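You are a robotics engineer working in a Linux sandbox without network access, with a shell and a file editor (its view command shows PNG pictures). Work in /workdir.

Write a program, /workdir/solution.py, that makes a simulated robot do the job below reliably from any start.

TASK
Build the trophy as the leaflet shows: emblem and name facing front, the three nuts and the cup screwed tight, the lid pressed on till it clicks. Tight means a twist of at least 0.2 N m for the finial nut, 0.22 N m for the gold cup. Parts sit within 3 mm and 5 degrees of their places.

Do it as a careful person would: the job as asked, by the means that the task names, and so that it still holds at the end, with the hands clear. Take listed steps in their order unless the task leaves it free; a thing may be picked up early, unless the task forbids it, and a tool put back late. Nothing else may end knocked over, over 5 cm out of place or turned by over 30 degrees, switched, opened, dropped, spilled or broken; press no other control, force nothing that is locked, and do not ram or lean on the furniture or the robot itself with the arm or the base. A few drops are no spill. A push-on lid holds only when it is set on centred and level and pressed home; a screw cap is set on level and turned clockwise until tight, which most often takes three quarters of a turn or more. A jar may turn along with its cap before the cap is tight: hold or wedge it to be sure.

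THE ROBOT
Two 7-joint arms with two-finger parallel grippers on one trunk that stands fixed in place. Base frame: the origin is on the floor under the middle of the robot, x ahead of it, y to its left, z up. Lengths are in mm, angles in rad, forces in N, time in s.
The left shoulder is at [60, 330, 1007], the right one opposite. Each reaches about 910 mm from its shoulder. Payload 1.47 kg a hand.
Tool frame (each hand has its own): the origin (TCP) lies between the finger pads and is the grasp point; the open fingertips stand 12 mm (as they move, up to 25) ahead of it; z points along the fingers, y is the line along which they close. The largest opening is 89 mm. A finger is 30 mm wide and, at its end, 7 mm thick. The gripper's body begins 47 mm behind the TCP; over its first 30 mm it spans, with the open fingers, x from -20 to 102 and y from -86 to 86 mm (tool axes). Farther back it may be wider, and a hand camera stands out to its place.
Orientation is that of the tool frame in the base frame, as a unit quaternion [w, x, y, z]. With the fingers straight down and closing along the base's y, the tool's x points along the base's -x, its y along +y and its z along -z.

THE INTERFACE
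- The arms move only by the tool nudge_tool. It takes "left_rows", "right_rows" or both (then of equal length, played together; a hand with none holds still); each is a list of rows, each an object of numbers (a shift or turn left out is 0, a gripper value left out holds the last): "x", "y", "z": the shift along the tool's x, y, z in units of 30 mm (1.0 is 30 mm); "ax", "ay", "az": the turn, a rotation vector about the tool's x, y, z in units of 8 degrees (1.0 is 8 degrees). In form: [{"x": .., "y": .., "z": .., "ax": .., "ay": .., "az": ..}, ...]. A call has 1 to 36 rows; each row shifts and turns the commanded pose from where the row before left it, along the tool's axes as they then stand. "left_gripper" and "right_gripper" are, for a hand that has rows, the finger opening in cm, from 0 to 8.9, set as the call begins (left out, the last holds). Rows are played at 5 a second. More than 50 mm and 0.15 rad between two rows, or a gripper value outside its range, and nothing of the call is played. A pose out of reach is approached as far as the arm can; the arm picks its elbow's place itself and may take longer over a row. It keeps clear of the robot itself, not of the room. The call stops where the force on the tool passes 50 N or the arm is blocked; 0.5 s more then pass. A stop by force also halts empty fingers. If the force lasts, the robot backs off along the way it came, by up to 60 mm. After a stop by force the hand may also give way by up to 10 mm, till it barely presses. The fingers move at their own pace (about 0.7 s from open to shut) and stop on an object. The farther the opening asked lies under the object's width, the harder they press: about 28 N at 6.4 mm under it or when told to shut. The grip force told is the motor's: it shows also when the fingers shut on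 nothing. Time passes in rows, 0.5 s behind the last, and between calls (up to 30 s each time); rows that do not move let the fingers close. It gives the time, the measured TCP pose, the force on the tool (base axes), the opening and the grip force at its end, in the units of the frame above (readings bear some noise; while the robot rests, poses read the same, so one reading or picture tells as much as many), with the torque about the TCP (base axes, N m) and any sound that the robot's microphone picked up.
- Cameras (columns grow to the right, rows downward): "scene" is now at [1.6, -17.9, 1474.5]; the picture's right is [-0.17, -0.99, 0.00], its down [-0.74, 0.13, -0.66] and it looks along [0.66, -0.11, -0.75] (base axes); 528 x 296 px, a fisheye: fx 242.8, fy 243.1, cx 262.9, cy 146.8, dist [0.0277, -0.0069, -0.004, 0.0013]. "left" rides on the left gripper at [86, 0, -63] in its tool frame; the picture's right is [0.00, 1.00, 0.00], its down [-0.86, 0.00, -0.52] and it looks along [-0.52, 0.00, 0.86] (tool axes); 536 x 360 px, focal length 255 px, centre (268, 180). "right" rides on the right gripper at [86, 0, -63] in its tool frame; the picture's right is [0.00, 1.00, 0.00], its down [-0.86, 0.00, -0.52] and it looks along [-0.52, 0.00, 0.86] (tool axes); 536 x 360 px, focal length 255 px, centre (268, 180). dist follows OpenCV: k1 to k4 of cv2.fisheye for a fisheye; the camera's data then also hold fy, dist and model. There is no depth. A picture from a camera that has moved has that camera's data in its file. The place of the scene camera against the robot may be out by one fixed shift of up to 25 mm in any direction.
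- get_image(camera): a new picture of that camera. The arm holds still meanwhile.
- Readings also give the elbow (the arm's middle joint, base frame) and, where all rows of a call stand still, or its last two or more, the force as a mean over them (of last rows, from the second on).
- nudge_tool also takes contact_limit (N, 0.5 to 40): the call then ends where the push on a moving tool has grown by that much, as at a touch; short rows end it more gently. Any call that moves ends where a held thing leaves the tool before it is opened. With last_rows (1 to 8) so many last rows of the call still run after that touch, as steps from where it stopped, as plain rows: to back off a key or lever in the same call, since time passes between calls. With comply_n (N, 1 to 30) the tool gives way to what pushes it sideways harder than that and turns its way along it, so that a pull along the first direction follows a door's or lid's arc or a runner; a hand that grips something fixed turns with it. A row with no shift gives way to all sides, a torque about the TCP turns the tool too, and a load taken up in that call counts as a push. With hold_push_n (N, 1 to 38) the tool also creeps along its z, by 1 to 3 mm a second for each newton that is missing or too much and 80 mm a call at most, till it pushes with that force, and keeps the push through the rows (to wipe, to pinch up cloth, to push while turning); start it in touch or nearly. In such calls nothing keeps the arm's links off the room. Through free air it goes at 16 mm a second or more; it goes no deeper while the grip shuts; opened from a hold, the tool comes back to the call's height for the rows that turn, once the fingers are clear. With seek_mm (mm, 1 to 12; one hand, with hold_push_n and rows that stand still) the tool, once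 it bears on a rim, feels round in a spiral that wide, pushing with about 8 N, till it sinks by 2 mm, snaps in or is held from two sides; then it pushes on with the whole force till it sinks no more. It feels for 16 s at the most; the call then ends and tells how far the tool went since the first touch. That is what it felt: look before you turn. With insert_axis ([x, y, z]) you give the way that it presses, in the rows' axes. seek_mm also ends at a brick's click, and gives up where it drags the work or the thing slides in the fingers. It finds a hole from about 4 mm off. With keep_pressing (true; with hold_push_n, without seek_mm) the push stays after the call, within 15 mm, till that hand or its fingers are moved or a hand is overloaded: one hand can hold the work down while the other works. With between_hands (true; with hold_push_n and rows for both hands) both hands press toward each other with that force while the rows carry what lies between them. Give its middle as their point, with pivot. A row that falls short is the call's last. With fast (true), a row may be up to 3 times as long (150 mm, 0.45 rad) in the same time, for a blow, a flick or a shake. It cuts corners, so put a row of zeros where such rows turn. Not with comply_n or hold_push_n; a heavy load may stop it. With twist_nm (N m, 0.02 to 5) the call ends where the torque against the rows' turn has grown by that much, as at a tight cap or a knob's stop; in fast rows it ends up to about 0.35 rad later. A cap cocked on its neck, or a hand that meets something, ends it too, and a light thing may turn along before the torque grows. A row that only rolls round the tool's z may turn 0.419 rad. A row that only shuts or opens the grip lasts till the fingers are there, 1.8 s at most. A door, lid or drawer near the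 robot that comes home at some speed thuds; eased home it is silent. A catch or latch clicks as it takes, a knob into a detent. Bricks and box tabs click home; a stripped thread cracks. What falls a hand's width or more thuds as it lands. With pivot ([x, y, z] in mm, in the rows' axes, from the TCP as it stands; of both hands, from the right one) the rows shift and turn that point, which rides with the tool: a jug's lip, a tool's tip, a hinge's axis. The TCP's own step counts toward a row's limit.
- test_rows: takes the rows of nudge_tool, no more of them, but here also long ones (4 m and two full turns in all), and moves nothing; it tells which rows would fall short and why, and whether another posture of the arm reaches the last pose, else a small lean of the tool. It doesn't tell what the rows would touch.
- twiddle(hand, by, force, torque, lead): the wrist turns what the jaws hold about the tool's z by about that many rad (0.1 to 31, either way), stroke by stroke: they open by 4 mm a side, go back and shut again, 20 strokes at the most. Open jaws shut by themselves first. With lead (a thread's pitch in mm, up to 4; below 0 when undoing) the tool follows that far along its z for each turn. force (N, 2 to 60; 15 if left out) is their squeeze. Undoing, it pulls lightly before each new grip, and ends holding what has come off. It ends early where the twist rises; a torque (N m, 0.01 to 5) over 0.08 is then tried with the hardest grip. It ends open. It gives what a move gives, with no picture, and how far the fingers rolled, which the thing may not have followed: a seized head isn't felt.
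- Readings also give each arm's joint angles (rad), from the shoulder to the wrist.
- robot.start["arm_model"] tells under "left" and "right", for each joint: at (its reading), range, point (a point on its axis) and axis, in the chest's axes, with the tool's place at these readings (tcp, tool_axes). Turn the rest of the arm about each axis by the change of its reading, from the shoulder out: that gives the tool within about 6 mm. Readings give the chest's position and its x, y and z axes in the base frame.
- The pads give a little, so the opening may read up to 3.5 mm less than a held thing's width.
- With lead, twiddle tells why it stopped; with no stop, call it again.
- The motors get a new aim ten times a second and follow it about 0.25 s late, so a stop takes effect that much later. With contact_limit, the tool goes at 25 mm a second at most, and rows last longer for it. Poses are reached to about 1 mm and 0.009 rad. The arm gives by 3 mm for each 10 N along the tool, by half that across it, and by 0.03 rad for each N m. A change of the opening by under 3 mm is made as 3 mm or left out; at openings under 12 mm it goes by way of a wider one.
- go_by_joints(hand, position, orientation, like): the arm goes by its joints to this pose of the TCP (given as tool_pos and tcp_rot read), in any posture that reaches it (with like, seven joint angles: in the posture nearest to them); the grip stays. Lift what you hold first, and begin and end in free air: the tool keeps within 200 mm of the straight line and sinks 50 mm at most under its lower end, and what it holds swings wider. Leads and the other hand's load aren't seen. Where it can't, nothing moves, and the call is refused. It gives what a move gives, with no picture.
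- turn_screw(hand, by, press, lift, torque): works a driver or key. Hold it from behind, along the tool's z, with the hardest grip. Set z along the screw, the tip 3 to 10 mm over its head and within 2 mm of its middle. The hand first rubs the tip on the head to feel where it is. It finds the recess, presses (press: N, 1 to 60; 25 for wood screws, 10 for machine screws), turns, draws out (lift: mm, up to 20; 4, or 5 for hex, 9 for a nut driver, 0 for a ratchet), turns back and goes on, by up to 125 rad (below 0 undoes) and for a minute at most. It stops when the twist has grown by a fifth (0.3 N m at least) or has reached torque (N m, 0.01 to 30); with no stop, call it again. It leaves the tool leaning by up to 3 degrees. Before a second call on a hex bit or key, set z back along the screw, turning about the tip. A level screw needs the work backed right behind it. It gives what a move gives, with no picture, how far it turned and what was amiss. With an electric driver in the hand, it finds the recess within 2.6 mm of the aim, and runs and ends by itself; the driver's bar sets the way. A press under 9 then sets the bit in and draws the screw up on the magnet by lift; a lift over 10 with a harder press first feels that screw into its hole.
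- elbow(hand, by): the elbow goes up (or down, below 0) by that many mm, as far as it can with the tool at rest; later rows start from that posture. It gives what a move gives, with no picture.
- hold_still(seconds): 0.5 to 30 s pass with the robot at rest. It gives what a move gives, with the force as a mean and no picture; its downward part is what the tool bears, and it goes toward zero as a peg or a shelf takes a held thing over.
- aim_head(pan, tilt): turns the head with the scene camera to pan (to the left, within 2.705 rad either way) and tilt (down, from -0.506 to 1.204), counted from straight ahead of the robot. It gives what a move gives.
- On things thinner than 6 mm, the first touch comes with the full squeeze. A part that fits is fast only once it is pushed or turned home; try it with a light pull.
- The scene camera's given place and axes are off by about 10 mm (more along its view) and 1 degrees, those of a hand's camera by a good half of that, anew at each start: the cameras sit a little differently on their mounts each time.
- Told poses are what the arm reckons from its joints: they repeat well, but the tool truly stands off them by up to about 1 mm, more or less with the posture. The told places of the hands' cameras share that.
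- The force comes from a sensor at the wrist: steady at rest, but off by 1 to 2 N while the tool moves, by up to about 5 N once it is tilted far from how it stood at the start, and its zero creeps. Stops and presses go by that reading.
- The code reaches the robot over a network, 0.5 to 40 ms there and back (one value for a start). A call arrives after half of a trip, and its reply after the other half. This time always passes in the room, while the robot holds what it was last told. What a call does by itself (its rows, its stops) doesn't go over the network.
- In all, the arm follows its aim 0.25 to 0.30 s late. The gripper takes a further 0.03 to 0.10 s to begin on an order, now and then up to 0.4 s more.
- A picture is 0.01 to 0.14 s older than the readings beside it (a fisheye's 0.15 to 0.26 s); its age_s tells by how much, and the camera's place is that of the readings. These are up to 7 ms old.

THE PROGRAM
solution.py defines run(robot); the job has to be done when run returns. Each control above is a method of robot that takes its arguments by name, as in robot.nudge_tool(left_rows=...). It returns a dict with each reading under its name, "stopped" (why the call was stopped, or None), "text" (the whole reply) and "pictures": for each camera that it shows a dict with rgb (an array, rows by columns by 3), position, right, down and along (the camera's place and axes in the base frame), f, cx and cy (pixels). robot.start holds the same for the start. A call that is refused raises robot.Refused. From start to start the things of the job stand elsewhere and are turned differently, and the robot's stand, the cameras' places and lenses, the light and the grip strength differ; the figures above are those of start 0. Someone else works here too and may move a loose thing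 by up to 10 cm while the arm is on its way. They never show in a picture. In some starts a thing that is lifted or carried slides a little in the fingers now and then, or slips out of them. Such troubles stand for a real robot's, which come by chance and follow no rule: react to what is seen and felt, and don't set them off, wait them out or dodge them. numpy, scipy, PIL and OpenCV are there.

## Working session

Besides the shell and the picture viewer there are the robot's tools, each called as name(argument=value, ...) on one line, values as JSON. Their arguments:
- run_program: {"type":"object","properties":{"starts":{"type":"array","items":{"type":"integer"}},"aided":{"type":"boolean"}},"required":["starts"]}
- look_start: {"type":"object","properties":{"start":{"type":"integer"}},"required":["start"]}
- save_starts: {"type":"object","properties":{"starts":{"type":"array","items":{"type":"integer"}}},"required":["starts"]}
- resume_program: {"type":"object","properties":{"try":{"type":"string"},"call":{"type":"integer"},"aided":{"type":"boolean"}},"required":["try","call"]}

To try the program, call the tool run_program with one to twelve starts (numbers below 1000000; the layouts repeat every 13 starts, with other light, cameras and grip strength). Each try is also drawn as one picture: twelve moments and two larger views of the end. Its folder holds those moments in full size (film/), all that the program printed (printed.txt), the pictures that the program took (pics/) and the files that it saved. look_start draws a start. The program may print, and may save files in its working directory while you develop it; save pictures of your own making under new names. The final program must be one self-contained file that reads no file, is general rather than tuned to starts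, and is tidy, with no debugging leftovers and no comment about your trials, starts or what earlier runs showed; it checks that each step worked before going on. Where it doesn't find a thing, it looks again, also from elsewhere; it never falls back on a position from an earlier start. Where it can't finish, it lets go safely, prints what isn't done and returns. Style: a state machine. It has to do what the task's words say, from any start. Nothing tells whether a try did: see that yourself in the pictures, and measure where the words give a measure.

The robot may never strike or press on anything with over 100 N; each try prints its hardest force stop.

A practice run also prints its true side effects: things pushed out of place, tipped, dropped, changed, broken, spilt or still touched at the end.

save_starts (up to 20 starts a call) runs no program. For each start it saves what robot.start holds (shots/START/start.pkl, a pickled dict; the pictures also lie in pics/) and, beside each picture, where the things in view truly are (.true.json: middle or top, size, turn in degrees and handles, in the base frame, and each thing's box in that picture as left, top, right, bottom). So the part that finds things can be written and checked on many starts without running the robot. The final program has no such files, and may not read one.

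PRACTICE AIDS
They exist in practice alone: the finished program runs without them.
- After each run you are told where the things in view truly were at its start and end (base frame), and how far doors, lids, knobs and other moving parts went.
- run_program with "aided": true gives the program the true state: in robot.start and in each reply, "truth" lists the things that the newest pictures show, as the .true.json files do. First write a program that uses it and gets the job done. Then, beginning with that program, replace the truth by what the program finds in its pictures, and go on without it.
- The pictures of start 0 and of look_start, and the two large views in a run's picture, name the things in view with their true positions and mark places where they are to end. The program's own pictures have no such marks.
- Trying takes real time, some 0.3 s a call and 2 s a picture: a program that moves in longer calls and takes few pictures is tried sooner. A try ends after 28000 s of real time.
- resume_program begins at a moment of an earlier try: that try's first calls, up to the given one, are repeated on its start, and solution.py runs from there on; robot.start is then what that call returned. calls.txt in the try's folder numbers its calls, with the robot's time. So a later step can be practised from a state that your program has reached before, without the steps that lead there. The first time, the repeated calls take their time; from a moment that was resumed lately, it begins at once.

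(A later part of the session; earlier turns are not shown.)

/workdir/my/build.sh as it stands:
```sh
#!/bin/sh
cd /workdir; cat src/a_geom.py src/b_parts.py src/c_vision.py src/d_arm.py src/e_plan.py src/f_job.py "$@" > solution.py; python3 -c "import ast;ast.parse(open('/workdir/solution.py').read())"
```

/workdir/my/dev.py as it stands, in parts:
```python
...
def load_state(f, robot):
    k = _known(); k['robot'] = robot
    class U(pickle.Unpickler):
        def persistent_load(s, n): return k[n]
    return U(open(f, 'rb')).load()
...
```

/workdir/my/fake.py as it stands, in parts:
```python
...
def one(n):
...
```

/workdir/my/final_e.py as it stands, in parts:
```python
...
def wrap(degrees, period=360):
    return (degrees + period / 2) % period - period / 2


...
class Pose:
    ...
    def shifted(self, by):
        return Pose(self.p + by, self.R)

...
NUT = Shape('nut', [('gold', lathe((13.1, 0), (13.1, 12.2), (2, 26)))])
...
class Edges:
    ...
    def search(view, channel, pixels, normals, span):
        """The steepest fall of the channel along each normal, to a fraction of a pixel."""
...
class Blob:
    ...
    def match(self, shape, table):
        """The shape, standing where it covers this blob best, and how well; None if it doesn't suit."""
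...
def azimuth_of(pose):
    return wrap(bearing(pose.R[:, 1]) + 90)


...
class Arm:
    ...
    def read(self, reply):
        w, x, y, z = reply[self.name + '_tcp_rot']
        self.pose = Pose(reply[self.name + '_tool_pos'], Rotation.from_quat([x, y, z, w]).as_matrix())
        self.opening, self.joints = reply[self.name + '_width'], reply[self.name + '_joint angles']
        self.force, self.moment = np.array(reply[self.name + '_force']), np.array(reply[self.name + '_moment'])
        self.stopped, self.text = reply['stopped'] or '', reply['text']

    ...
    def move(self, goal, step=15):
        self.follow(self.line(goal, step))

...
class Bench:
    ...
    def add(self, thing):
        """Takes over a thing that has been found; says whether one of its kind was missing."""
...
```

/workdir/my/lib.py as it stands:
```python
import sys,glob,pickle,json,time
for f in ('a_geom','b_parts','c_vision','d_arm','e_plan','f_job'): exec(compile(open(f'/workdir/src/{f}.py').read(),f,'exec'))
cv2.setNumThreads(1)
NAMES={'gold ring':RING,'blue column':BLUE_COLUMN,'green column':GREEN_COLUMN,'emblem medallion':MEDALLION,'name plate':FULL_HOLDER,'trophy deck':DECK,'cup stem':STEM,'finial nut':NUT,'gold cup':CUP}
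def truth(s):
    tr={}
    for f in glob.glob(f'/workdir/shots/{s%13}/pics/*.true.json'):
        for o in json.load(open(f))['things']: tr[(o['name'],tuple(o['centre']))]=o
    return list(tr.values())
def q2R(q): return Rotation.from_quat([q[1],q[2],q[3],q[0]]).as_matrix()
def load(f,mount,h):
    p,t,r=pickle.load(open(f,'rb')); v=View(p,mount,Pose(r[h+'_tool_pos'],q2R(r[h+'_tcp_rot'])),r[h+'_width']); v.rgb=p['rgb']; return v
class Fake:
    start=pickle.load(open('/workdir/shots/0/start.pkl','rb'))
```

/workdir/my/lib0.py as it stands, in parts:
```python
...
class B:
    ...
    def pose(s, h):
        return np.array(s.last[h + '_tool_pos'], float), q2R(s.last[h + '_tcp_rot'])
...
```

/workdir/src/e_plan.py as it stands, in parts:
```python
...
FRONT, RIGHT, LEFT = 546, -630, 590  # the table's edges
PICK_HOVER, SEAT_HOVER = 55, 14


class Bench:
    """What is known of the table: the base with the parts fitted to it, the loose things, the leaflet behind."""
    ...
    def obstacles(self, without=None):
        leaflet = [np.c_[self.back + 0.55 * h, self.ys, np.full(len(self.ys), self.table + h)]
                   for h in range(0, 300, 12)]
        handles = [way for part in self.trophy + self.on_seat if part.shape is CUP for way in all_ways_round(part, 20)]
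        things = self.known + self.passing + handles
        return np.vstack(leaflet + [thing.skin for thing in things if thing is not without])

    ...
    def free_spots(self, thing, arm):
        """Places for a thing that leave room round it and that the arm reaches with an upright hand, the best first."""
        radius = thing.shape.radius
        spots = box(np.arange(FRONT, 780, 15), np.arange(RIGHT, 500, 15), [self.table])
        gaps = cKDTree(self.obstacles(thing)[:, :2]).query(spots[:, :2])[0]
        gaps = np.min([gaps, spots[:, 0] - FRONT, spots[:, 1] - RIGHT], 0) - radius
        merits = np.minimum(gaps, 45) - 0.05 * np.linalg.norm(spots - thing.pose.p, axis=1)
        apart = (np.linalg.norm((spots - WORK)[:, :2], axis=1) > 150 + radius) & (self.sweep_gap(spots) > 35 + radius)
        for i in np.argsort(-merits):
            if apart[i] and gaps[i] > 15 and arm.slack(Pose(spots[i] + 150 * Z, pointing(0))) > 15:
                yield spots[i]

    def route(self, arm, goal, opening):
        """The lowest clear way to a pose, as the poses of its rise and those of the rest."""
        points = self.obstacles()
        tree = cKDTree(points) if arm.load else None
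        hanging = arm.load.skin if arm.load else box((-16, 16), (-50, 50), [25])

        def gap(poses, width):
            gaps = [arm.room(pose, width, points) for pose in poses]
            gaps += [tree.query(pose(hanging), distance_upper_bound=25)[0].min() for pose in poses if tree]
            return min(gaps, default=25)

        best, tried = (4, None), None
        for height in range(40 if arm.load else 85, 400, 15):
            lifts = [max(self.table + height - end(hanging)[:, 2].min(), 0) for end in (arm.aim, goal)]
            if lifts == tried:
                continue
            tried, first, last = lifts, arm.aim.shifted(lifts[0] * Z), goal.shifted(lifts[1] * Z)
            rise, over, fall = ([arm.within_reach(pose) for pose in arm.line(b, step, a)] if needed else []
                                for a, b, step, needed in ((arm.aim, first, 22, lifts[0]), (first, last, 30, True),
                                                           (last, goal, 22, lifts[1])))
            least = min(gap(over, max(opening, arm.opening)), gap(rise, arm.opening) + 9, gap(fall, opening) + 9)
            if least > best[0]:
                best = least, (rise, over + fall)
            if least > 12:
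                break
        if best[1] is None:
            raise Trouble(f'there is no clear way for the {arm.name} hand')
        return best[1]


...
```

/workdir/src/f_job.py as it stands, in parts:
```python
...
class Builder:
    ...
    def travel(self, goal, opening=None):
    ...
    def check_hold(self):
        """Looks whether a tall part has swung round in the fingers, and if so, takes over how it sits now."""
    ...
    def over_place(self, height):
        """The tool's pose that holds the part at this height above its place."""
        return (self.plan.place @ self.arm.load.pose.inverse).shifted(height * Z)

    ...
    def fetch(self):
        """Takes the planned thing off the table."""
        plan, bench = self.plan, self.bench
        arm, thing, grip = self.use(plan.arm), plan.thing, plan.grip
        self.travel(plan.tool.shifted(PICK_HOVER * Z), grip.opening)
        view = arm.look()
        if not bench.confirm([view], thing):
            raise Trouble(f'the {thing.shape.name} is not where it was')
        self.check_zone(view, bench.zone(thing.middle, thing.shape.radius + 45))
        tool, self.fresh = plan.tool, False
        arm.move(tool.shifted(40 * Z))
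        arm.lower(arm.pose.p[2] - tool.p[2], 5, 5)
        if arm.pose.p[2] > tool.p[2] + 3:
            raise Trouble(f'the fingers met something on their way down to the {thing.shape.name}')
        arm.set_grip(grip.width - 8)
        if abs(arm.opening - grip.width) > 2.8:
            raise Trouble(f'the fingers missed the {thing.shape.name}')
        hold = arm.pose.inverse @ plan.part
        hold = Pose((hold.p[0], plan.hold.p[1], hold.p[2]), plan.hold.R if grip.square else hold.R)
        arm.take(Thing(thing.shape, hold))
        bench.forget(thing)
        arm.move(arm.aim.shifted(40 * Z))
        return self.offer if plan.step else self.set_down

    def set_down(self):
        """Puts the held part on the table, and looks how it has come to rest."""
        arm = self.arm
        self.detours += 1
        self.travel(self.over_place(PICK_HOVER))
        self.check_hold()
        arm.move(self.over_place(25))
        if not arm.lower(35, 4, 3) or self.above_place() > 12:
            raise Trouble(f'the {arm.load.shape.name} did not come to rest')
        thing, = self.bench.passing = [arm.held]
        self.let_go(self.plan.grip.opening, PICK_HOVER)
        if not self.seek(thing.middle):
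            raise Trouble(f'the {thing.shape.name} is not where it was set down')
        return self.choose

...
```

```bash
cd /workdir && cat > my/t51.py <<'E'
import sys,glob,types
src=''.join(open(f'/workdir/src/{n}.py').read() for n in 'a_geom b_parts c_vision d_arm e_plan f_job'.split())+open('/workdir/my/dev.py').read(); exec(src)
for d in sorted(glob.glob('/workdir/runs/0[456][0-9]_start*')):
    for f in sorted(glob.glob(d+'/s0*_inspect.pkl')):
        try: n,name,st=load_state(f,None)
        except Exception as e: continue
        if len(st['bench'].fitted)==17 and st['fastened']:
            arm,plan=st['arm'],st['plan']
            L=open(d+'/log.txt').read(); seen=re.findall(r'shows cup \S+ at .*? yaw (\S+)',L)
            print(d[-12:],arm.name,'az %.0f'%azimuth_of(arm.pose),'hand yaw %.0f'%wrap((arm.pose@plan.hold).yaw-st['bench'].base.pose.yaw,180),'seen',seen[-1:], 'base %.1f'%st['bench'].base.pose.yaw,'strokes',st['strokes'])
E
python3 my/t51.py; python3 - <<'E'
import re,glob
for d in sorted(glob.glob('/workdir/runs/062*')):
    L=open(d+'/log.txt').read()
    for m in re.finditer(r'== start_thread \[(1[234])\](.*?)== leave_tight',L,re.S):
        out=[]
        for l in m[2].split('\n'):
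            k=re.match(r'\d+ nu . rows=(\d+) (twist)?.*',l)
            if k and k[2]:
                s=re.search(r'stopped in row (\d+)',l); out.append(k[1]+('/'+s[1] if s else ''))
            elif k and int(k[1])>9 and 'conta' not in l: out.append('s'+k[1])
            elif ' tw ' in l: out.append('TW'+re.search(r'torqu=(\S+)',l)[1]+':'+re.search(r'(\d+\.\d+) rad',l)[1])
        print(d[-3:],m[1],' '.join(out))
E
grep -A12 "== ease" runs/062_start159/log.txt | cut -c1-150
```

```text
045_start128 right az 23 hand yaw 82 seen ['-80.9'] base 1.0 strokes 8
047_start135 right az -25 hand yaw -85 seen ['-84.5'] base -0.1 strokes 8
047_start136 right az -27 hand yaw 31 seen ['35.3'] base 1.3 strokes 7
047_start140 right az -28 hand yaw -88 seen ['-81.6'] base 0.1 strokes 8
060_start135 right az -8 hand yaw -57 seen ['-91.6'] base -11.0 strokes 2
061_start135 right az -8 hand yaw -57 seen ['84.0'] base -11.0 strokes 1
062_start154 right az 34 hand yaw -85 seen ['-82.7'] base -0.2 strokes 8
062_start155 right az -21 hand yaw -82 seen ['-80.6'] base 0.5 strokes 8
062_start156 right az -22 hand yaw -82 seen ['-80.4'] base -0.1 strokes 8
062_start157 right az -21 hand yaw -81 seen ['-80.7'] base -0.3 strokes 8
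062_start158 right az -22 hand yaw -82 seen ['-80.1'] base -0.2 strokes 8
062_start159 right az 8 hand yaw -53 seen ['-80.5'] base 0.5 strokes 2
062_start160 right az -22 hand yaw -81 seen ['-81.1'] base -1.2 strokes 8
062_start161 right az 36 hand yaw -24 seen ['-14.5'] base 0.4 strokes 8
062_start162 right az -22 hand yaw -82 seen ['-80.3'] base -0.4 strokes 8
062_start164 right az 104 hand yaw 44 seen ['43.6'] base 0.2 strokes 8
== ease_collar [17]  
671 nu r rows=1 > [634.8, -52.6, 986.6] F [1.6, 2.2, 1.4] Mz 0.0 w 58.8 t 1290.8 
672 nu r rows=1 gripp=7.78 > [634.9, -52.5, 986.5] F [0.2, 1.3, 1.5] Mz 0.01 w 78.0 t 1292.0 
673 nu r rows=2 > [634.6, -52.7, 1016.0] F [0.3, 1.3, 1.4] Mz 0.01 w 78.0 t 1293.0 
674 nu r rows=9 gripp=8.9 > [634.8, -55.0, 1048.5] F [0.7, 1.1, 1.4] Mz 0.0 w 88.8 t 1295.6 
675 picture right
    locate deck 0.86/118 at [634.6 -52.4 897. ] yaw 0.5 lean 0.0 moved [-0.8  1.1  0. ] 
676 nu r rows=15 gripp=0.1 > [559.8, 20.9, 918.4] F [1.2, 1.0, 1.7] Mz -0.2 w 0.0 t 1299.6 
677 nu r rows=5 > [594.8, -14.0, 918.5] F [1.4, 0.9, 1.4] Mz -0.21 w 0.0 t 1301.1 
678 nu r rows=1 > [595.4, -12.8, 918.5] F [1.0, 0.9, 1.6] Mz -0.19 w 0.0 t 1301.8 
679 nu r rows=8 conta=3 > [605.1, -22.6, 918.6] F [-0.3, 2.5, 1.5] Mz -0.19 w 0.0 t 1304.0 
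680 nu r rows=1 > [609.8, -18.8, 918.6] F [0.0, 2.0, 1.6] Mz -0.19 w 0.0 t 1304.7 
681 nu r rows=5 > [560.5, 23.0, 918.5] F [0.9, 0.7, 1.2] Mz -0.15 w 0.0 t 1306.2 Traceback (most recent call last):
  File "<stdin>", line 11, in <module>
TypeError: 'NoneType' object is not subscriptable
```

```bash
cd /workdir && cat > my/slips.py <<'E'
import re,glob,numpy as np
seen=set()
for f in sorted(glob.glob('/workdir/runs/*/log.txt')):
    L=open(f).read().split('\n')
    for i,l in enumerate(L):
        m=re.match(r'!! TROUBLE the (.*) left the fingers',l)
        if not m: continue
        k=re.match(r'(\d+) nu . rows=(\d+).* > \[(.*?)\] F',L[i-1])
        if not k: continue
        p=np.array(eval(k[3])); key=(f.split('start')[1][:3],m[1],k[1])
        if key in seen: continue
        seen.add(key)
        st=[x for x in L[:i] if x.startswith('==')][-1].split()[1]
        z0=[x for x in L[:i] if re.match(r'\d+ nu . rows=1 gripp',x)]
        z0=eval(re.search(r'> \[(.*?)\]',z0[-1])[1])[2] if z0 else 0
        row=re.search(r'stopped in row (\d+)',L[i-1])
        nx=[x for x in L[i:i+200] if re.match(r'    examine .*-> '+m[1],x)][:1]
        q=None
        if nx: q=np.array([float(v) for v in re.search(r'-> [a-z ]+ \[(.*?)\]',nx[0])[1].split()]); lean=re.search(r'lean (\d+)',nx[0])[1]
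        print(f[14:26],'%-12s %-9s'%(m[1],st),'row %s/%s'%(row and row[1],k[2]),p[:2].round(),'h %.0f'%(p[2]-z0),'->',(q[:2]-p[:2]).round() if q is not None else None, lean if nx else '')
E
python3 my/slips.py | sort -k2,3 | cut -c1-110; grep -m3 " tw " runs/062_start154/log.txt | cut -c1-330
```

```text
024_start30/ blue column  offer     row 6/12 [711.  59.] h 101 -> None 
030_start46/ blue column  fetch     row 3/3 [780. 102.] h 39 -> [-10.  53.] 90
030_start51/ blue column  offer     row 5/10 [717.  86.] h 114 -> [-10. -30.] 90
062_start161 blue column  fetch     row 3/3 [733. 136.] h 40 -> [-66.  -5.] 90
062_start161 blue column  offer     row 12/12 [615.  16.] h 151 -> [50. 91.] 90
062_start161 cup          offer     row 4/16 [ 740. -297.] h 115 -> [ -6. -40.] 71
029_start18/ deck         fetch     row 3/3 [ 781. -226.] h 41 -> [ 2. -0.] 0
062_start159 deck         fetch     row 3/3 [ 746. -222.] h 40 -> [0. 0.] 0
062_start153 deck         offer     row 11/15 [ 682. -125.] h 159 -> [ 30. -61.] 14
062_start153 green column fetch     row 3/3 [768. 283.] h 40 -> [ 0. -5.] 0
029_start34/ lid          offer     row 7/24 [ 687. -389.] h 173 -> [ -3. -19.] 0
030_start48/ lid          offer     row 14/23 [ 648. -289.] h 265 -> [  16. -107.] 132
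039_start110 medallion    fetch     row 3/3 [638. -40.] h 40 -> [-0. -4.] 0
024_start29/ name plate   offer     row 6/22 [621. 343.] h 94 -> None 
062_start163 name plate   fetch     row 3/3 [605. 385.] h 40 -> [0. 0.] 0
024_start36/ nut          fetch     row 3/3 [ 610. -254.] h 40 -> None 
029_start23/ nut          fetch     row 3/3 [ 641. -356.] h 40 -> [  8. -26.] 87
047_start135 nut          fetch     row 3/3 [ 597. -131.] h 40 -> [-12.  59.] 131
062_start164 nut          fetch     row 3/3 [ 595. -285.] h 40 -> [8. 8.] 0
024_start36/ nut          offer     row 1/36 [ 569. -263.] h 46 -> None 
024_start36/ nut          offer     row 6/21 [ 568. -245.] h 144 -> None 
024_start36/ nut          offer     row 7/26 [ 635. -361.] h 119 -> None 
030_start48/ nut          offer     row 4/28 [ 593. -435.] h 111 -> [  3. -13.] 123
030_start51/ nut          offer     row 14/23 [ 663. -152.] h 148 -> [ 23. -43.] 0
030_start51/ nut          offer     row 14/27 [ 650. -194.] h 139 -> [36. -1.] 0
062_start163 nut          offer     row 17/26 [ 614. -181.] h 206 -> None 
062_start163 nut          offer     row 9/11 [ 615. -179.] h 138 -> [  7. -20.] 126
024_start29/ nut          set_down  row 3/14 [ 597. -145.] h 82 -> None 
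024_start36/ nut          set_down  row 10/16 [ 597. -347.] h 85 -> None 
029_start23/ nut          set_down  row 11/11 [ 650. -460.] h 54 -> [-4. 90.] 134
030_start39/ nut          set_down  row 8/8 [ 605. -386.] h 53 -> [-5. 59.] 171
030_start48/ nut          set_down  row 6/10 [ 648. -292.] h 48 -> [-49.  -5.] 86
062_start153 nut          set_down  row 13/24 [ 590. -282.] h 47 -> [  30. -123.] 0
029_start18/ ring         fetch     row 3/3 [626. 107.] h 40 -> [ -2. -13.] 0
023_start18/ ring         offer     row 11/15 [629.  -0.] h 160 -> None 
029_start14/ ring         offer     row 11/22 [642. 185.] h 160 -> [-16.  38.] 0
030_start48/ ring         offer     row 12/16 [602.  -9.] h 160 -> [ 40. 158.] 3
047_start136 ring         offer     row 10/16 [667. 166.] h 133 -> [7. 9.] 0
062_start164 ring         offer     row 8/17 [605. 151.] h 160 -> [-9. 37.] 89
023_start14/ ring         set_down  row 8/11 [692. 107.] h 127 -> None 
023_start18/ ring         set_down  row 11/14 [656. 120.] h 134 -> None 
345 tw r by=0.9 force=25 torqu=0.3 lead=1.25 > [692.1, -55.0, 898.4] F [0.2, 0.1, 0.2] Mz 0.0 w 38.4 t 646.1 fingers rolled: 0.0 strokes: 2 stopped: the twist at the wrist rose to the torque asked for
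378 tw r by=0.9 force=25 torqu=0.3 lead=1.25 > [605.8, -105.0, 898.7] F [0.3, 0.4, 0.0] Mz 0.01 w 37.6 t 744.3 fingers rolled: 0.908 strokes: 2
379 tw r by=0.9 force=25 torqu=0.3 lead=1.25 > [605.9, -104.9, 898.6] F [0.2, 0.5, -0.1] Mz 0.01 w 39.2 t 759.5 fingers rolled: 0.681 strokes: 2 stopped: the twist at the wrist rose to the torque asked for
```

```bash
cd /workdir && grep -E "^== (fetch|take|lose|recover)|TROUBLE|examine|stock " runs/062_start153/log.txt | grep -v "ring \[" | cut -c1-200 | head -50
```

```text
== take_stock [0]  
   stock 740 20 fallen [] missing []
== fetch [0] right nut [ 584.8 -164.5  753. ] lean 0 top>0 yaw 0 | w 25.7 az -45 tilt 40 -> [ 606. -405.] az 60 tilt 40 lean 0 hold [-13.2  -0.   31.1] 
!! TROUBLE the nut left the fingers
== lose [0]  
== take_stock [0]  
    examine [900. 260. 754.] ['nut'] -> None 
    examine [906.  56. 754.] ['nut'] -> None 
    examine [902. 352. 760.] ['nut'] -> None 
    examine [899. 260. 756.] ['nut'] -> None 
    examine [907.  56. 754.] ['nut'] -> None 
    examine [901. 350. 761.] ['nut'] -> None 
   stock 740 19 fallen [] missing ['nut']
== fetch [0] right nut [ 633.6 -178.   753. ] lean 0 top>0 yaw 0 | w 25.7 az 15 tilt 0 -> [ 621. -405.] az 0 tilt 0 lean 0 hold [ 0.   0.  27.9] 
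    examine [ 620. -405.  753.] ['nut'] -> nut [ 620.6 -404.8  753. ] lean 0 top>0 yaw 0 
== fetch [0] left name plate [609.3 392.5 763. ] lean 0 top>0 yaw 18 | w 4.2 az -72 tilt 0 -> name plate 
== fetch [1] left medallion [779.1 350.4 768.4] lean 0 top>0 yaw 6 | w 42.0 az 6 tilt 15 -> [709. 375.] az 0 tilt 10 lean 5 hold [ 0.   0.  16.7] 
    examine [712. 375. 769.] ['medallion', 'nut'] -> medallion [710.7 376.  768.4] lean 0 top>0 yaw -3 
== fetch [1] left medallion [710.7 376.  768.4] lean 0 top>0 yaw -3 | w 9.0 az 87 tilt 0 -> medallion 
== fetch [5] left green column [771.3 281.6 774.9] lean 0 top>0 yaw 0 | w 26.0 az -15 tilt 16 -> rear green column 
!! TROUBLE the green column left the fingers
== lose [5]  
== take_stock [5]  
    examine [767. 278. 753.] ['green column', 'nut'] -> green column [768.6 278.2 774.9] lean 0 top>0 yaw 0 
    examine [900. 260. 754.] ['nut'] -> None 
    examine [904. 354. 757.] ['nut'] -> None 
    examine [903.  67. 760.] ['nut'] -> None 
    examine [848. 600. 743.] ['nut'] -> None 
    examine [899. 260. 756.] ['nut'] -> None 
    examine [907.  59. 757.] ['nut'] -> None 
    examine [904. 355. 756.] ['nut'] -> None 
   stock 740 14 fallen [] missing ['nut']
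== fetch [5] left green column [768.7 277.9 774.9] lean 0 top>0 yaw 0 | w 26.0 az 0 tilt 16 -> rear green column 
== fetch [6] left blue column [735.8 124.9 774.9] lean 0 top>0 yaw 0 | w 26.0 az -15 tilt 8 -> right blue column 
== fetch [7] left blue column [797.4 161.4 774.9] lean 0 top>0 yaw 0 | w 26.0 az -45 tilt 16 -> left blue column 
== fetch [11] right deck [ 754.9 -235.2  774. ] lean 0 top>0 yaw -1 | w 33.5 az 15 tilt 0 -> deck 
!! TROUBLE the deck left the fingers
== lose [11]  
== take_stock [11]  
    examine [ 711. -185.  759.] ['deck', 'nut'] -> deck [ 711.6 -186.6  791.7] lean 14 top>-90 yaw -5 
    examine [900. 260. 754.] ['nut'] -> None 
    examine [904.  63. 758.] ['nut'] -> None 
    examine [902. 353. 761.] ['nut'] -> None 
    examine [ 736. -228.  749.] ['nut'] -> None 
    examine [ 762. -189.  755.] ['nut'] -> None 
    examine [ 675. -212.  750.] ['nut'] -> None 
    examine [ 697. -145.  808.] ['nut'] -> None 
   stock 740 8 fallen ['deck [ 711.6 -186.4  791.7] lean 14 top>-90 yaw -5'] missing ['nut']
== fetch [11] right deck [ 711.6 -186.4  791.7] lean 14 top>-90 yaw -5 | w 33.5 az 85 tilt 13 -> [ 681. -510.] az -20 tilt -0 lean 0 hold [-0.  -0.  17.5] 
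    examine [ 682. -510.  774.] ['deck', 'nut'] -> deck [ 681.2 -510.1  774. ] lean 0 top>0 yaw 10 
```

```bash
cd /workdir && python3 - <<'E'
import re,glob
for d in sorted(glob.glob('/workdir/runs/062*')):
    L=open(d+'/log.txt').read(); res=[]
    for m in re.finditer(r'== start_thread \[(1[234])\](.*?)== leave_tight',L,re.S):
        out=[]
        for l in m[2].split('\n'):
            k=re.match(r'\d+ nu . rows=(\d+) (twist)?.*',l)
            if k and k[2]:
                s=re.search(r'stopped in row (\d+)',l); out.append(('/'+s[1] if s else '.'))
            elif k and int(k[1])>9 and 'conta' not in l: out.append('s'+k[1])
            elif ' tw ' in l: out.append(' T'+re.search(r'rolled: (\S+)',l)[1][:4])
        res.append(''.join(out))
    print(d[-3:],' | '.join(res))
E
```

```text
153 s12s16.s16.s16.s16.s16.s16.s16/12 T0.90 T0.31 | s12s16.s16.s16.s16.s16.s16.s16/13 T0.01
154 s12s16.s16.s16.s16.s16.s16.s16/13 T0.0 | s12s16.s16.s16.s16.s16.s16.s16/12 T0.90 T0.68 | s12s15.s15.s15.s15.s15.s15.s15/14 T0.01
155 s12s16.s16.s16.s16.s16.s16.s16/13 T0.15 | s12s16.s16.s16.s16.s16.s16.s16/12 T0.90 T0.90 T0.90 T0.01 | s12s15.s15.s15.s15.s15.s15.s15/13 T0.90 T0.90 T0.90 T0.68
156 s12s16.s16.s16.s16.s16.s16.s16/12 T0.40 | s12s16.s16.s16.s16.s16.s16.s16/12 T0.29 | s12s15.s15.s15.s15.s15.s15.s15/15 T0.90 T0.90 T0.01
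157 s12s16.s16.s16.s16.s16.s16.s16/13 T0.90 T0.90 T0.24 | s12s16.s16.s16.s16.s16.s16.s16/10 T0.59 | s12s15.s15.s15.s15.s15.s15.s15/15 T0.01
158 s12s16.s16.s16.s16.s16.s16.s16/13 T0.15 | s12s16.s16.s16.s16.s16.s16.s16/12 T0.90 T0.90 T0.01 | s12s15.s15.s15.s15.s15.s15.s15/15 T0.01
159 s12s16.s16.s16.s16.s16.s16.s16/13 T0.90 T0.31 | s12s16.s16.s16.s16.s16.s16.s16/11 T0.90 T0.90 T0.01 | s12s15.s15.s15.s15.s15.s15.s15/15 T0.01
160 s12s16.s16.s16.s16.s16.s16.s16/11 T0.90 T0.01 | s12s16.s16.s16.s16.s16.s16.s16/13 T0.01 | s12s15.s15.s15.s15.s15.s15.s15/15 T0.90 T0.90 T0.17
161 s12s16.s16.s16.s16.s16.s16.s16/12 T0.15 | s12s16.s16.s16.s16.s16.s16.s16/13 T0.01 | s12s15.s15.s15.s15.s15.s15.s15/14 T0.90 T0.89 T0.31
162 s12s16.s16.s16.s16.s16.s16.s16/13 T0.90 T0.90 T0.90 T0.90 T0.01 T0.50 | s12s16.s16.s16.s16.s16.s16.s16/13 T0.68 | s12s15.s15.s15.s15.s15.s15.s15/14 T0.90 T0.90 T0.90 T0.01
163 s12s16.s16.s16.s16.s16.s16.s16/12 T0.90 T0.90 T0.90 T0.55 | s12s16.s16.s16.s16.s16.s16.s16/13 T0.90 T0.90 T0.90 T0.03
164 s12s16.s16.s16.s16.s16.s16.s16/13 T0.01 | s12s16.s16.s16.s16.s16.s16.s16/12 T0.90 T0.68 | s12s15.s15.s15.s15.s15.s15.s15/15 T0.14
```

```bash
cd /workdir && sed -n 350,524p src/e_plan.py; grep -n "def shows" -A22 src/c_vision.py
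```

```text
        self.stance = thing.shape, arm, round(tilt_of(tool.R) / 8), round(azimuth_of(tool) / 30)

    @property
    def part(self):
        """The part's pose where it is; a round one that stands counts as facing the hand's way."""
        return self.thing.pose @ self.facing

    @property
    def tool(self):
        return self.part @ self.hold.inverse

    @property
    def manner(self):
        """What all plans share that hold the part alike."""
        return self.arm, self.thing.shape, *np.round(self.hold.R, 2).flat


def feasible(bench, options):
    """Of the options (effort, plan), those within reach: the ones with ample room first, and among them the easiest."""
    rated = []
    for effort, plan in options:
        arm, tool = plan.arm, plan.tool
        slack = min(arm.slack(tool), arm.slack(tool.shifted(PICK_HOVER * Z)))
        if slack > 1:
            effort += (0.08 * abs(azimuth_of(tool) - arm.radial(tool.p)) + max(12 - slack, 0)
                       + 0.05 * abs(tool.p[1] - arm.shoulder[1]) + 0.1 * flat(plan.part.p - WORK)
                       + 5 * bench.failures.count(plan.stance))
            rated.append((effort, plan))
    obstacles, tight = functools.cache(bench.surroundings), []
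    for _, plan in sorted(rated, key=lambda entry: entry[0]):
        tools = [plan.tool.shifted(h * Z) for h in (0, 28, PICK_HOVER)]
        gap = min(plan.arm.room(tool, plan.grip.opening, obstacles(plan.thing)) for tool in tools)
        if gap > 13:
            yield plan
        elif gap > plan.grip.margin:
            tight.append((gap - bench.failures.count(plan.stance), plan))
    for _, plan in sorted(tight, key=lambda entry: -entry[0]):
        yield plan


def picks(arms, things, grip):
    """The options for taking one of these standing things."""
    for thing, arm, tilt in itertools.product(things, arms, grip.tilts):
        for azimuth in [thing.pose.yaw + b for b in grip.bearings] if grip.bearings else range(-165, 166, 15):
            yield abs(tilt), Plan(arm, thing, grip, grip.tool(thing.pose, azimuth, tilt))


def rightings(bench, arms, thing, clasps, lean):
    """The options for taking a fallen thing so that it can be set down with this lean; with none, it is to stand."""
    shape, points, floor, stand = thing.shape, thing.skin, thing.bottom, lean < 1

    def passes(tool, clasp):
        return clearance(tool, clasp.width + 8, points) > 0.5 and all(
            clearance(tool.shifted(h * Z), clasp.opening, points) > 1.5 for h in (0, 10, 20, 35))

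    for clasp in clasps:
        for aside, angle in itertools.product(clasp.bearings, clasp.tilts):
            grasp = clasp.axes @ pointing(aside, angle)  # the tool's axes in the part's
            first = thing.pose.R @ grasp
            if abs(first[2, 1]) > 0.55 or not -36 < tilt_of(first) < 82:
                continue
            ways = {}
            for last in (pointing(0, tilt) for tilt in range(-30, 81, 10)):
                place = laid(shape, bench.table * Z, last @ grasp.T)
                if place.lean > clasp.lean + 1 if stand else abs(place.lean - lean) > 6:
                    continue
                effort = (tilt_of(first) ** 2 + tilt_of(last) ** 2) / 150
                effort += 0.3 * place.lean * stand + 60 * abs(first[2, 1])
                spare = np.min([pose(clasp.centre)[2] - clasp.offsets @ R[2] - underhang(R, clasp.width) - level
                                for pose, R, level in ((thing.pose, first, floor), (place, last, bench.table))], 0)
                for i in np.flatnonzero(spare > 0.4):
                    way = effort - 3 * clasp.firmness[i], i, place.R
                    ways[clasp.offsets[i, 0]] = min(way, ways.get(clasp.offsets[i, 0], way), key=lambda w: w[0])
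            for effort, i, attitude in sorted(ways.values(), key=lambda w: w[0]):
                tool = Pose(thing.pose(clasp.centre) - first @ clasp.offsets[i], first)
                if passes(tool, clasp):
                    yield from ((effort, Plan(arm, thing, clasp, tool, attitude)) for arm in arms)
                    break


def landing(arm, hold, opening, places, heights, obstacles):
    """The best of these poses for a held part that has to pass through the heights above it; None if none will do."""
    best = -np.inf, None
    for place in places:
        tools = [(place @ hold.inverse).shifted(h * Z) for h in heights]
        slack = min(map(arm.slack, tools))
        if slack > 0:
            gap = min(arm.room(tool, opening, obstacles) for tool in tools)
            merit = min(gap, 12) + min(slack, 12) / 2 - 0.03 * abs(azimuth_of(tools[0]) - arm.radial(place.p))
            if gap > 1 and merit > best[0]:
                best = merit, place
    return best[1]


def first_with_place(plans, place_for):
    """The first of the plans for which a place is found; None if there is none."""
    failed = set()
    for plan in plans:
        if plan.manner not in failed:
            plan.place = place_for(plan)
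            if plan.place:
                return plan
            failed.add(plan.manner)
    return None


def plan_step(bench, arms, step, spares):
    """A plan that takes a spare part straight to the step's seat."""
    grip, seats = GRIPS[step.shape], [bench.seat(step, yaw) for yaw in step.yaws]

    def seat_for(plan):
        plan.step = step
        return landing(plan.arm, plan.hold, grip.width + grip.play, seats, (step.drop, step.entry + SEAT_HOVER),
                       bench.obstacles(plan.thing))

    def wound_back(options):  # the wrist needs room to turn the part, and should have it from the time it takes it
        for effort, plan in options:
            azimuth = plan.hold.inverse.yaw + step.yaws[0]
            if azimuth > 0:
                yield effort + 0.15 * abs(azimuth - azimuth_of(plan.tool)), plan

    options = picks(arms, spares, grip)
    return first_with_place(feasible(bench, wound_back(options) if step.finish == 'screw' else options), seat_for)


def spot_for(bench, arms, plan):
    """Where the plan's part can be set down, handy for what is to be done with it next; None if nowhere."""
    arm, thing, obstacles = plan.arm, plan.thing, bench.obstacles(plan.thing)
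    home = arms[1] if thing.shape in (DECK, NUT, STEM, COLLAR, CUP, LID) else arms[0]

    def any_way(*_):
        return range(-180, 180, 20)

    def top_aside(spot, user):  # the top of a lying part points to where a hand can lean over to take it
        hands = [Pose(spot + 25 * Z, pointing(user.radial(spot) + aside, -30))
                 for aside in (-100, -70, -40, 40, 70, 100)]
        return [azimuth_of(hand) - bearing(plan.attitude[:, 2]) for hand in hands
                if user.slack(hand.shifted(70 * Z)) > 5 and user.room(hand, 89, obstacles) > 10]

    users = [home] + [arm] * (isinstance(plan.grip, Clasp) and arm is not home)
    for yaws, user in itertools.product([top_aside] * (Pose(R=plan.attitude).lean > 60) + [any_way], users):
        for spot in itertools.islice(bench.free_spots(thing, user), 50):
            places = [laid(thing.shape, spot, turn(Z, yaw) @ plan.attitude) for yaw in yaws(spot, user)]
            place = landing(arm, plan.hold, plan.grip.opening, places, (0, PICK_HOVER), obstacles)
            if place:
                return place
    return None


def plan_shift(bench, arms, things):
    """A plan that sets one of these standing things down at a handier place."""
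    plans = (plan for thing in things if thing.shape in SHIFTING_GRIPS and thing not in bench.fallen()
             for plan in feasible(bench, picks(arms, [thing], SHIFTING_GRIPS[thing.shape])))
    return first_with_place(plans, functools.partial(spot_for, bench, arms))


def plan_clasping(bench, arms, thing, clasps, leans):
    plans = (plan for lean in leans for variants in (clasps, map(Clasp.narrowed, clasps))
             for plan in feasible(bench, rightings(bench, arms, thing, variants, lean)))
    return first_with_place(plans, functools.partial(spot_for, bench, arms))


def plan_righting(bench, arms, thing):
    """A plan that stands a fallen thing up, or else lays it down so that it can be stood up next."""
    lean = thing.pose.lean
    return plan_clasping(bench, arms, thing, CLASPS[thing.shape], (0, lean if abs(lean - 90) < 20 else 90))


def plan_freeing(bench, arms, thing):
    """A plan that makes room round a thing: its neighbours go, or else the thing itself, just as it lies."""
    pinches = [Pinch(thing, azimuth) for azimuth in range(0, 180, 10)
               if np.ptp(thing.skin @ turn(Z, azimuth) @ Y) < 78]
    firm = [pinch for pinch in pinches if pinch.stagger < 0.27 * pinch.width]
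    return (plan_shift(bench, arms, bench.neighbours(thing))
            or plan_clasping(bench, arms, thing, firm, [thing.pose.lean]))
375:def shows(views, thing, covers=(), least=1.15):
376-    """Says whether the views show the thing at its place, and sets that place right if so."""
377-    trial = Thing(thing.shape, thing.pose)
378-    (share, seen), = fit(views, [trial], [on_table(thing)], covers=covers)
379-    there = seen > 15 and share + coverage(trial, {view: view.hidden(covers) for view in views}) > least
380-    if there:
381-        thing.pose = trial.pose
382-    return there
383-
384-
385-def strays(view, zone, known):
386-    """Says whether the view shows something coloured in a zone of the table, other than the known solids."""
387-    tinted = np.any([view.masks[tint] for tint in ('gold', 'green', 'blue')], 0)
388-    odd = tinted & view.draw([zone]) & ~view.hidden(known, 6)
389-    return np.count_nonzero(cv2.erode(odd.view(np.uint8), np.ones((4, 4)))) > 40
390-
391-
392-def lean_in_slot(view, seat):
393-    """By how many degrees the name plate leans back, from where its gold ends against the dark base."""
394-    xs = np.arange(-12, 12, 0.2)
395-    pixels = view.project(seat(box(xs, range(-20, 21, 2), [PLATE.height])))
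396-    gold = view.sample(view.channels['gold'], pixels).reshape(len(xs), -1).mean(1)
397-    edge = xs[gold >= 0.7 * gold[-1] + 0.3 * gold.max()].max(initial=xs[0]) - 0.9  # blur spreads the gold
```

```bash
cd /workdir && cp -r src my/src_bak12 && python3 - <<'E'
p='src/e_plan.py'; s=open(p).read()
s=s.replace("PICK_HOVER, SEAT_HOVER = 55, 14\n","PICK_HOVER, SEAT_HOVER = 55, 14\nCARRY, LOW_CARRY = 40, 16  # the least heights at which parts are carried over the table\n")
s=s.replace('''        gaps = cKDTree(self.obstacles(thing)[:, :2]).query(spots[:, :2])[0]
        gaps = np.min([gaps, spots[:, 0] - FRONT, spots[:, 1] - RIGHT], 0) - radius
        merits = np.minimum(gaps, 45) - 0.05 * np.linalg.norm(spots - thing.pose.p, axis=1)
''','''        inland = np.minimum(spots[:, 0] - FRONT, spots[:, 1] - RIGHT)
        gaps = np.minimum(cKDTree(self.obstacles(thing)[:, :2]).query(spots[:, :2])[0], inland) - radius
        merits = (np.minimum(gaps, 45) + 0.3 * np.minimum(inland, 110)
                  - 0.05 * np.linalg.norm(spots - thing.pose.p, axis=1))
''')
s=s.replace('''        best, tried = (4, None), None
        for height in range(40 if arm.load else 85, 400, 15):
            lifts = [max(self.table + height - end(hanging)[:, 2].min(), 0) for end in (arm.aim, goal)]
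''','''        best, tried = (4, None), None
        levels = [end(hanging)[:, 2].min() - self.table for end in (arm.aim, goal)]
        for height in np.arange(np.clip(max(levels), LOW_CARRY, CARRY) if arm.load else 85, 400, 15):
            lifts = [max(height - level, 0) for level in levels]
''')
s=s.replace('''    @property
    def manner(self):''','''    @property
    def low(self):
        """Whether a small part is only moved aside; it would roll far if it fell from any height."""
        return not self.step and not isinstance(self.grip, Clasp) and self.thing.shape.height < 30

    @property
    def manner(self):''')
open(p,'w').write(s)
p='src/f_job.py'; s=open(p).read()
s=s.replace('''        arm.move(arm.aim.shifted(40 * Z))
        return self.offer''','''        arm.move(arm.aim.shifted((LOW_CARRY if plan.low else CARRY) * Z))
        return self.offer''')
s=s.replace('''        self.travel(self.over_place(PICK_HOVER))
        self.check_hold()
        arm.move(self.over_place(25))
''','''        self.travel(self.over_place(LOW_CARRY if self.plan.low else PICK_HOVER))
        if not self.plan.low:
            self.check_hold()
            arm.move(self.over_place(25))
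''')
open(p,'w').write(s)
E
cd my && cat > t52.py <<'E'
from fake import *
import lib
rec=[]
_route=Bench.route
def route(self,arm,goal,opening):
    out=_route(self,arm,goal,opening)
    if arm.load and arm.load.shape.height<30:
        h=max(p(arm.load.skin)[:,2].min() for p in out[0]+out[1])-self.table
        a,b=(arm.aim@arm.load.pose).p,(goal@arm.load.pose).p
        if b[2]<800: rec.append('%s(%d,%d)>(%d,%d)h%d'%(arm.load.shape.name,*a[:2],*b[:2],h))
        elif arm.load.shape is NUT: rec.append('h%d'%h)
    return out
Bench.route=route
def two(n):
    rec.clear(); s=one(n); return s[:12]+(' FAIL' if 'FAIL' in s else '')+' '+' '.join(rec)
if __name__=='__main__':
    from multiprocessing import Pool
    for x in Pool(2).imap(two,[0,1,2,3,4,5,6,8,9,11]): print(x,flush=True)
E
python3 t52.py
```

```text
0 calls 432  nut(593,-182)>(666,-465)h46 nut(596,-123)>(711,-525)h46 ring(610,42)>(681,180)h91 h155 h155 h205
1 calls 420  ring(594,75)>(696,480)h61 nut(612,-154)>(666,-480)h46 h155 h155 h205
2 calls 405  ring(606,59)>(696,240)h31 nut(626,-165)>(696,-345)h31 h155 h155 h205
3 calls 432  nut(596,-145)>(666,-510)h46 ring(605,39)>(696,180)h91 nut(602,-38)>(681,-330)h91 h155 h155 h205
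4 calls 404  nut(587,-141)>(681,-360)h46 h155 h155 h205
5 calls 418  nut(652,-179)>(696,-330)h31 ring(602,38)>(696,465)h91 nut(597,-130)>(666,-510)h46 h155 h155 h205
6 calls 405  nut(587,-155)>(651,-270)h16 ring(580,39)>(681,120)h91 h155 h155 h205
8 calls 406  ring(601,45)>(681,480)h76 nut(596,-34)>(651,-315)h91 h155 h155 h205
9 calls 437  nut(644,-162)>(651,-360)h31 nut(592,-165)>(666,-435)h46 nut(609,-40)>(636,-225)h16 ring(595,19)>(696,405)h91 h155 h155 h205
11 calls 419 nut(606,-52)>(666,-465)h91 nut(621,-121)>(711,-525)h46 ring(583,13)>(666,480)h61 h155 h155 h205
```

```bash
cd /workdir && python3 - <<'E'
p='src/e_plan.py'; s=open(p).read()
s=s.replace('''        inland = np.minimum(spots[:, 0] - FRONT, spots[:, 1] - RIGHT)
        gaps = np.minimum(cKDTree(self.obstacles(thing)[:, :2]).query(spots[:, :2])[0], inland) - radius
        merits = (np.minimum(gaps, 45) + 0.3 * np.minimum(inland, 110)
                  - 0.05 * np.linalg.norm(spots - thing.pose.p, axis=1))
''','''        others, inland = cKDTree(self.obstacles(thing)[:, :2]), np.minimum(spots[:, 0] - FRONT, spots[:, 1] - RIGHT)
        ways = others.query(np.linspace(thing.pose.p, spots, 16)[..., :2], distance_upper_bound=radius + 45)[0] - radius
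        gaps = np.minimum(ways[-1], inland - radius)
        merits = (np.minimum(gaps, 45) + 0.2 * np.minimum(inland, 110) + 20 * (ways.min(0) > 18)
                  - 0.05 * np.linalg.norm(spots - thing.pose.p, axis=1))
''')
open(p,'w').write(s)
E
cd my; python3 t52.py; mv ../src ../src_new; cp -r src_bak12 ../src; python3 t52.py; rm -r ../src; mv ../src_new ../src
```

```text
0 calls 432  nut(593,-182)>(636,-225)h16 nut(596,-123)>(666,-465)h46 ring(610,42)>(681,180)h91 h155 h155 h205
1 calls 420  ring(594,75)>(621,120)h16 nut(612,-154)>(666,-480)h46 h155 h155 h205
2 calls 405  ring(606,59)>(696,240)h31 nut(626,-165)>(666,-315)h16 h155 h155 h205
3 calls 432  nut(596,-145)>(666,-510)h46 ring(605,39)>(696,180)h91 nut(602,-38)>(606,-390)h76 h155 h155 h205
4 calls 404  nut(587,-141)>(681,-360)h46 h155 h155 h205
5 calls 418  nut(652,-179)>(666,-225)h16 ring(602,38)>(696,465)h91 nut(597,-130)>(606,-225)h16 h155 h155 h205
6 calls 405  nut(587,-155)>(651,-270)h16 ring(580,39)>(681,120)h91 h155 h155 h205
8 calls 406  ring(601,45)>(681,480)h76 nut(596,-34)>(651,-315)h91 h155 h155 h205
9 calls 435  nut(644,-162)>(666,-225)h16 nut(592,-165)>(651,-360)h46 nut(609,-40)>(666,-435)h46 ring(595,19)>(696,405)h91 h155 h155 h205
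11 calls 419 nut(606,-52)>(666,-465)h91 nut(621,-121)>(711,-525)h46 ring(583,13)>(666,480)h61 h155 h155 h205
0 calls 435  nut(593,-182)>(606,-405)h55 nut(596,-123)>(651,-465)h55 ring(610,42)>(681,180)h85 h155 h155 h205
1 calls 422  ring(594,75)>(621,255)h55 nut(612,-154)>(651,-480)h55 h155 h155 h205
2 calls 407  ring(606,59)>(696,240)h55 nut(626,-165)>(696,-345)h55 h155 h155 h205
3 calls 435  nut(596,-145)>(606,-390)h55 ring(605,39)>(696,180)h85 nut(602,-38)>(606,-465)h85 h155 h155 h205
4 calls 405  nut(587,-141)>(681,-360)h55 h155 h155 h205
5 calls 421  nut(652,-179)>(696,-330)h55 ring(602,38)>(696,465)h85 nut(597,-130)>(606,-225)h55 h155 h155 h205
6 calls 407  nut(587,-155)>(606,-240)h55 ring(580,39)>(681,120)h85 h155 h155 h205
8 calls 408  ring(601,45)>(681,480)h85 nut(596,-34)>(651,-315)h85 h155 h155 h205
9 calls 439  nut(644,-162)>(621,-345)h55 nut(592,-165)>(606,-420)h55 nut(609,-40)>(681,-450)h55 ring(595,19)>(696,405)h85 h155 h155 h205
11 calls 422 nut(606,-52)>(666,-465)h85 nut(621,-121)>(606,-510)h55 ring(583,13)>(621,480)h55 h155 h155 h205
```

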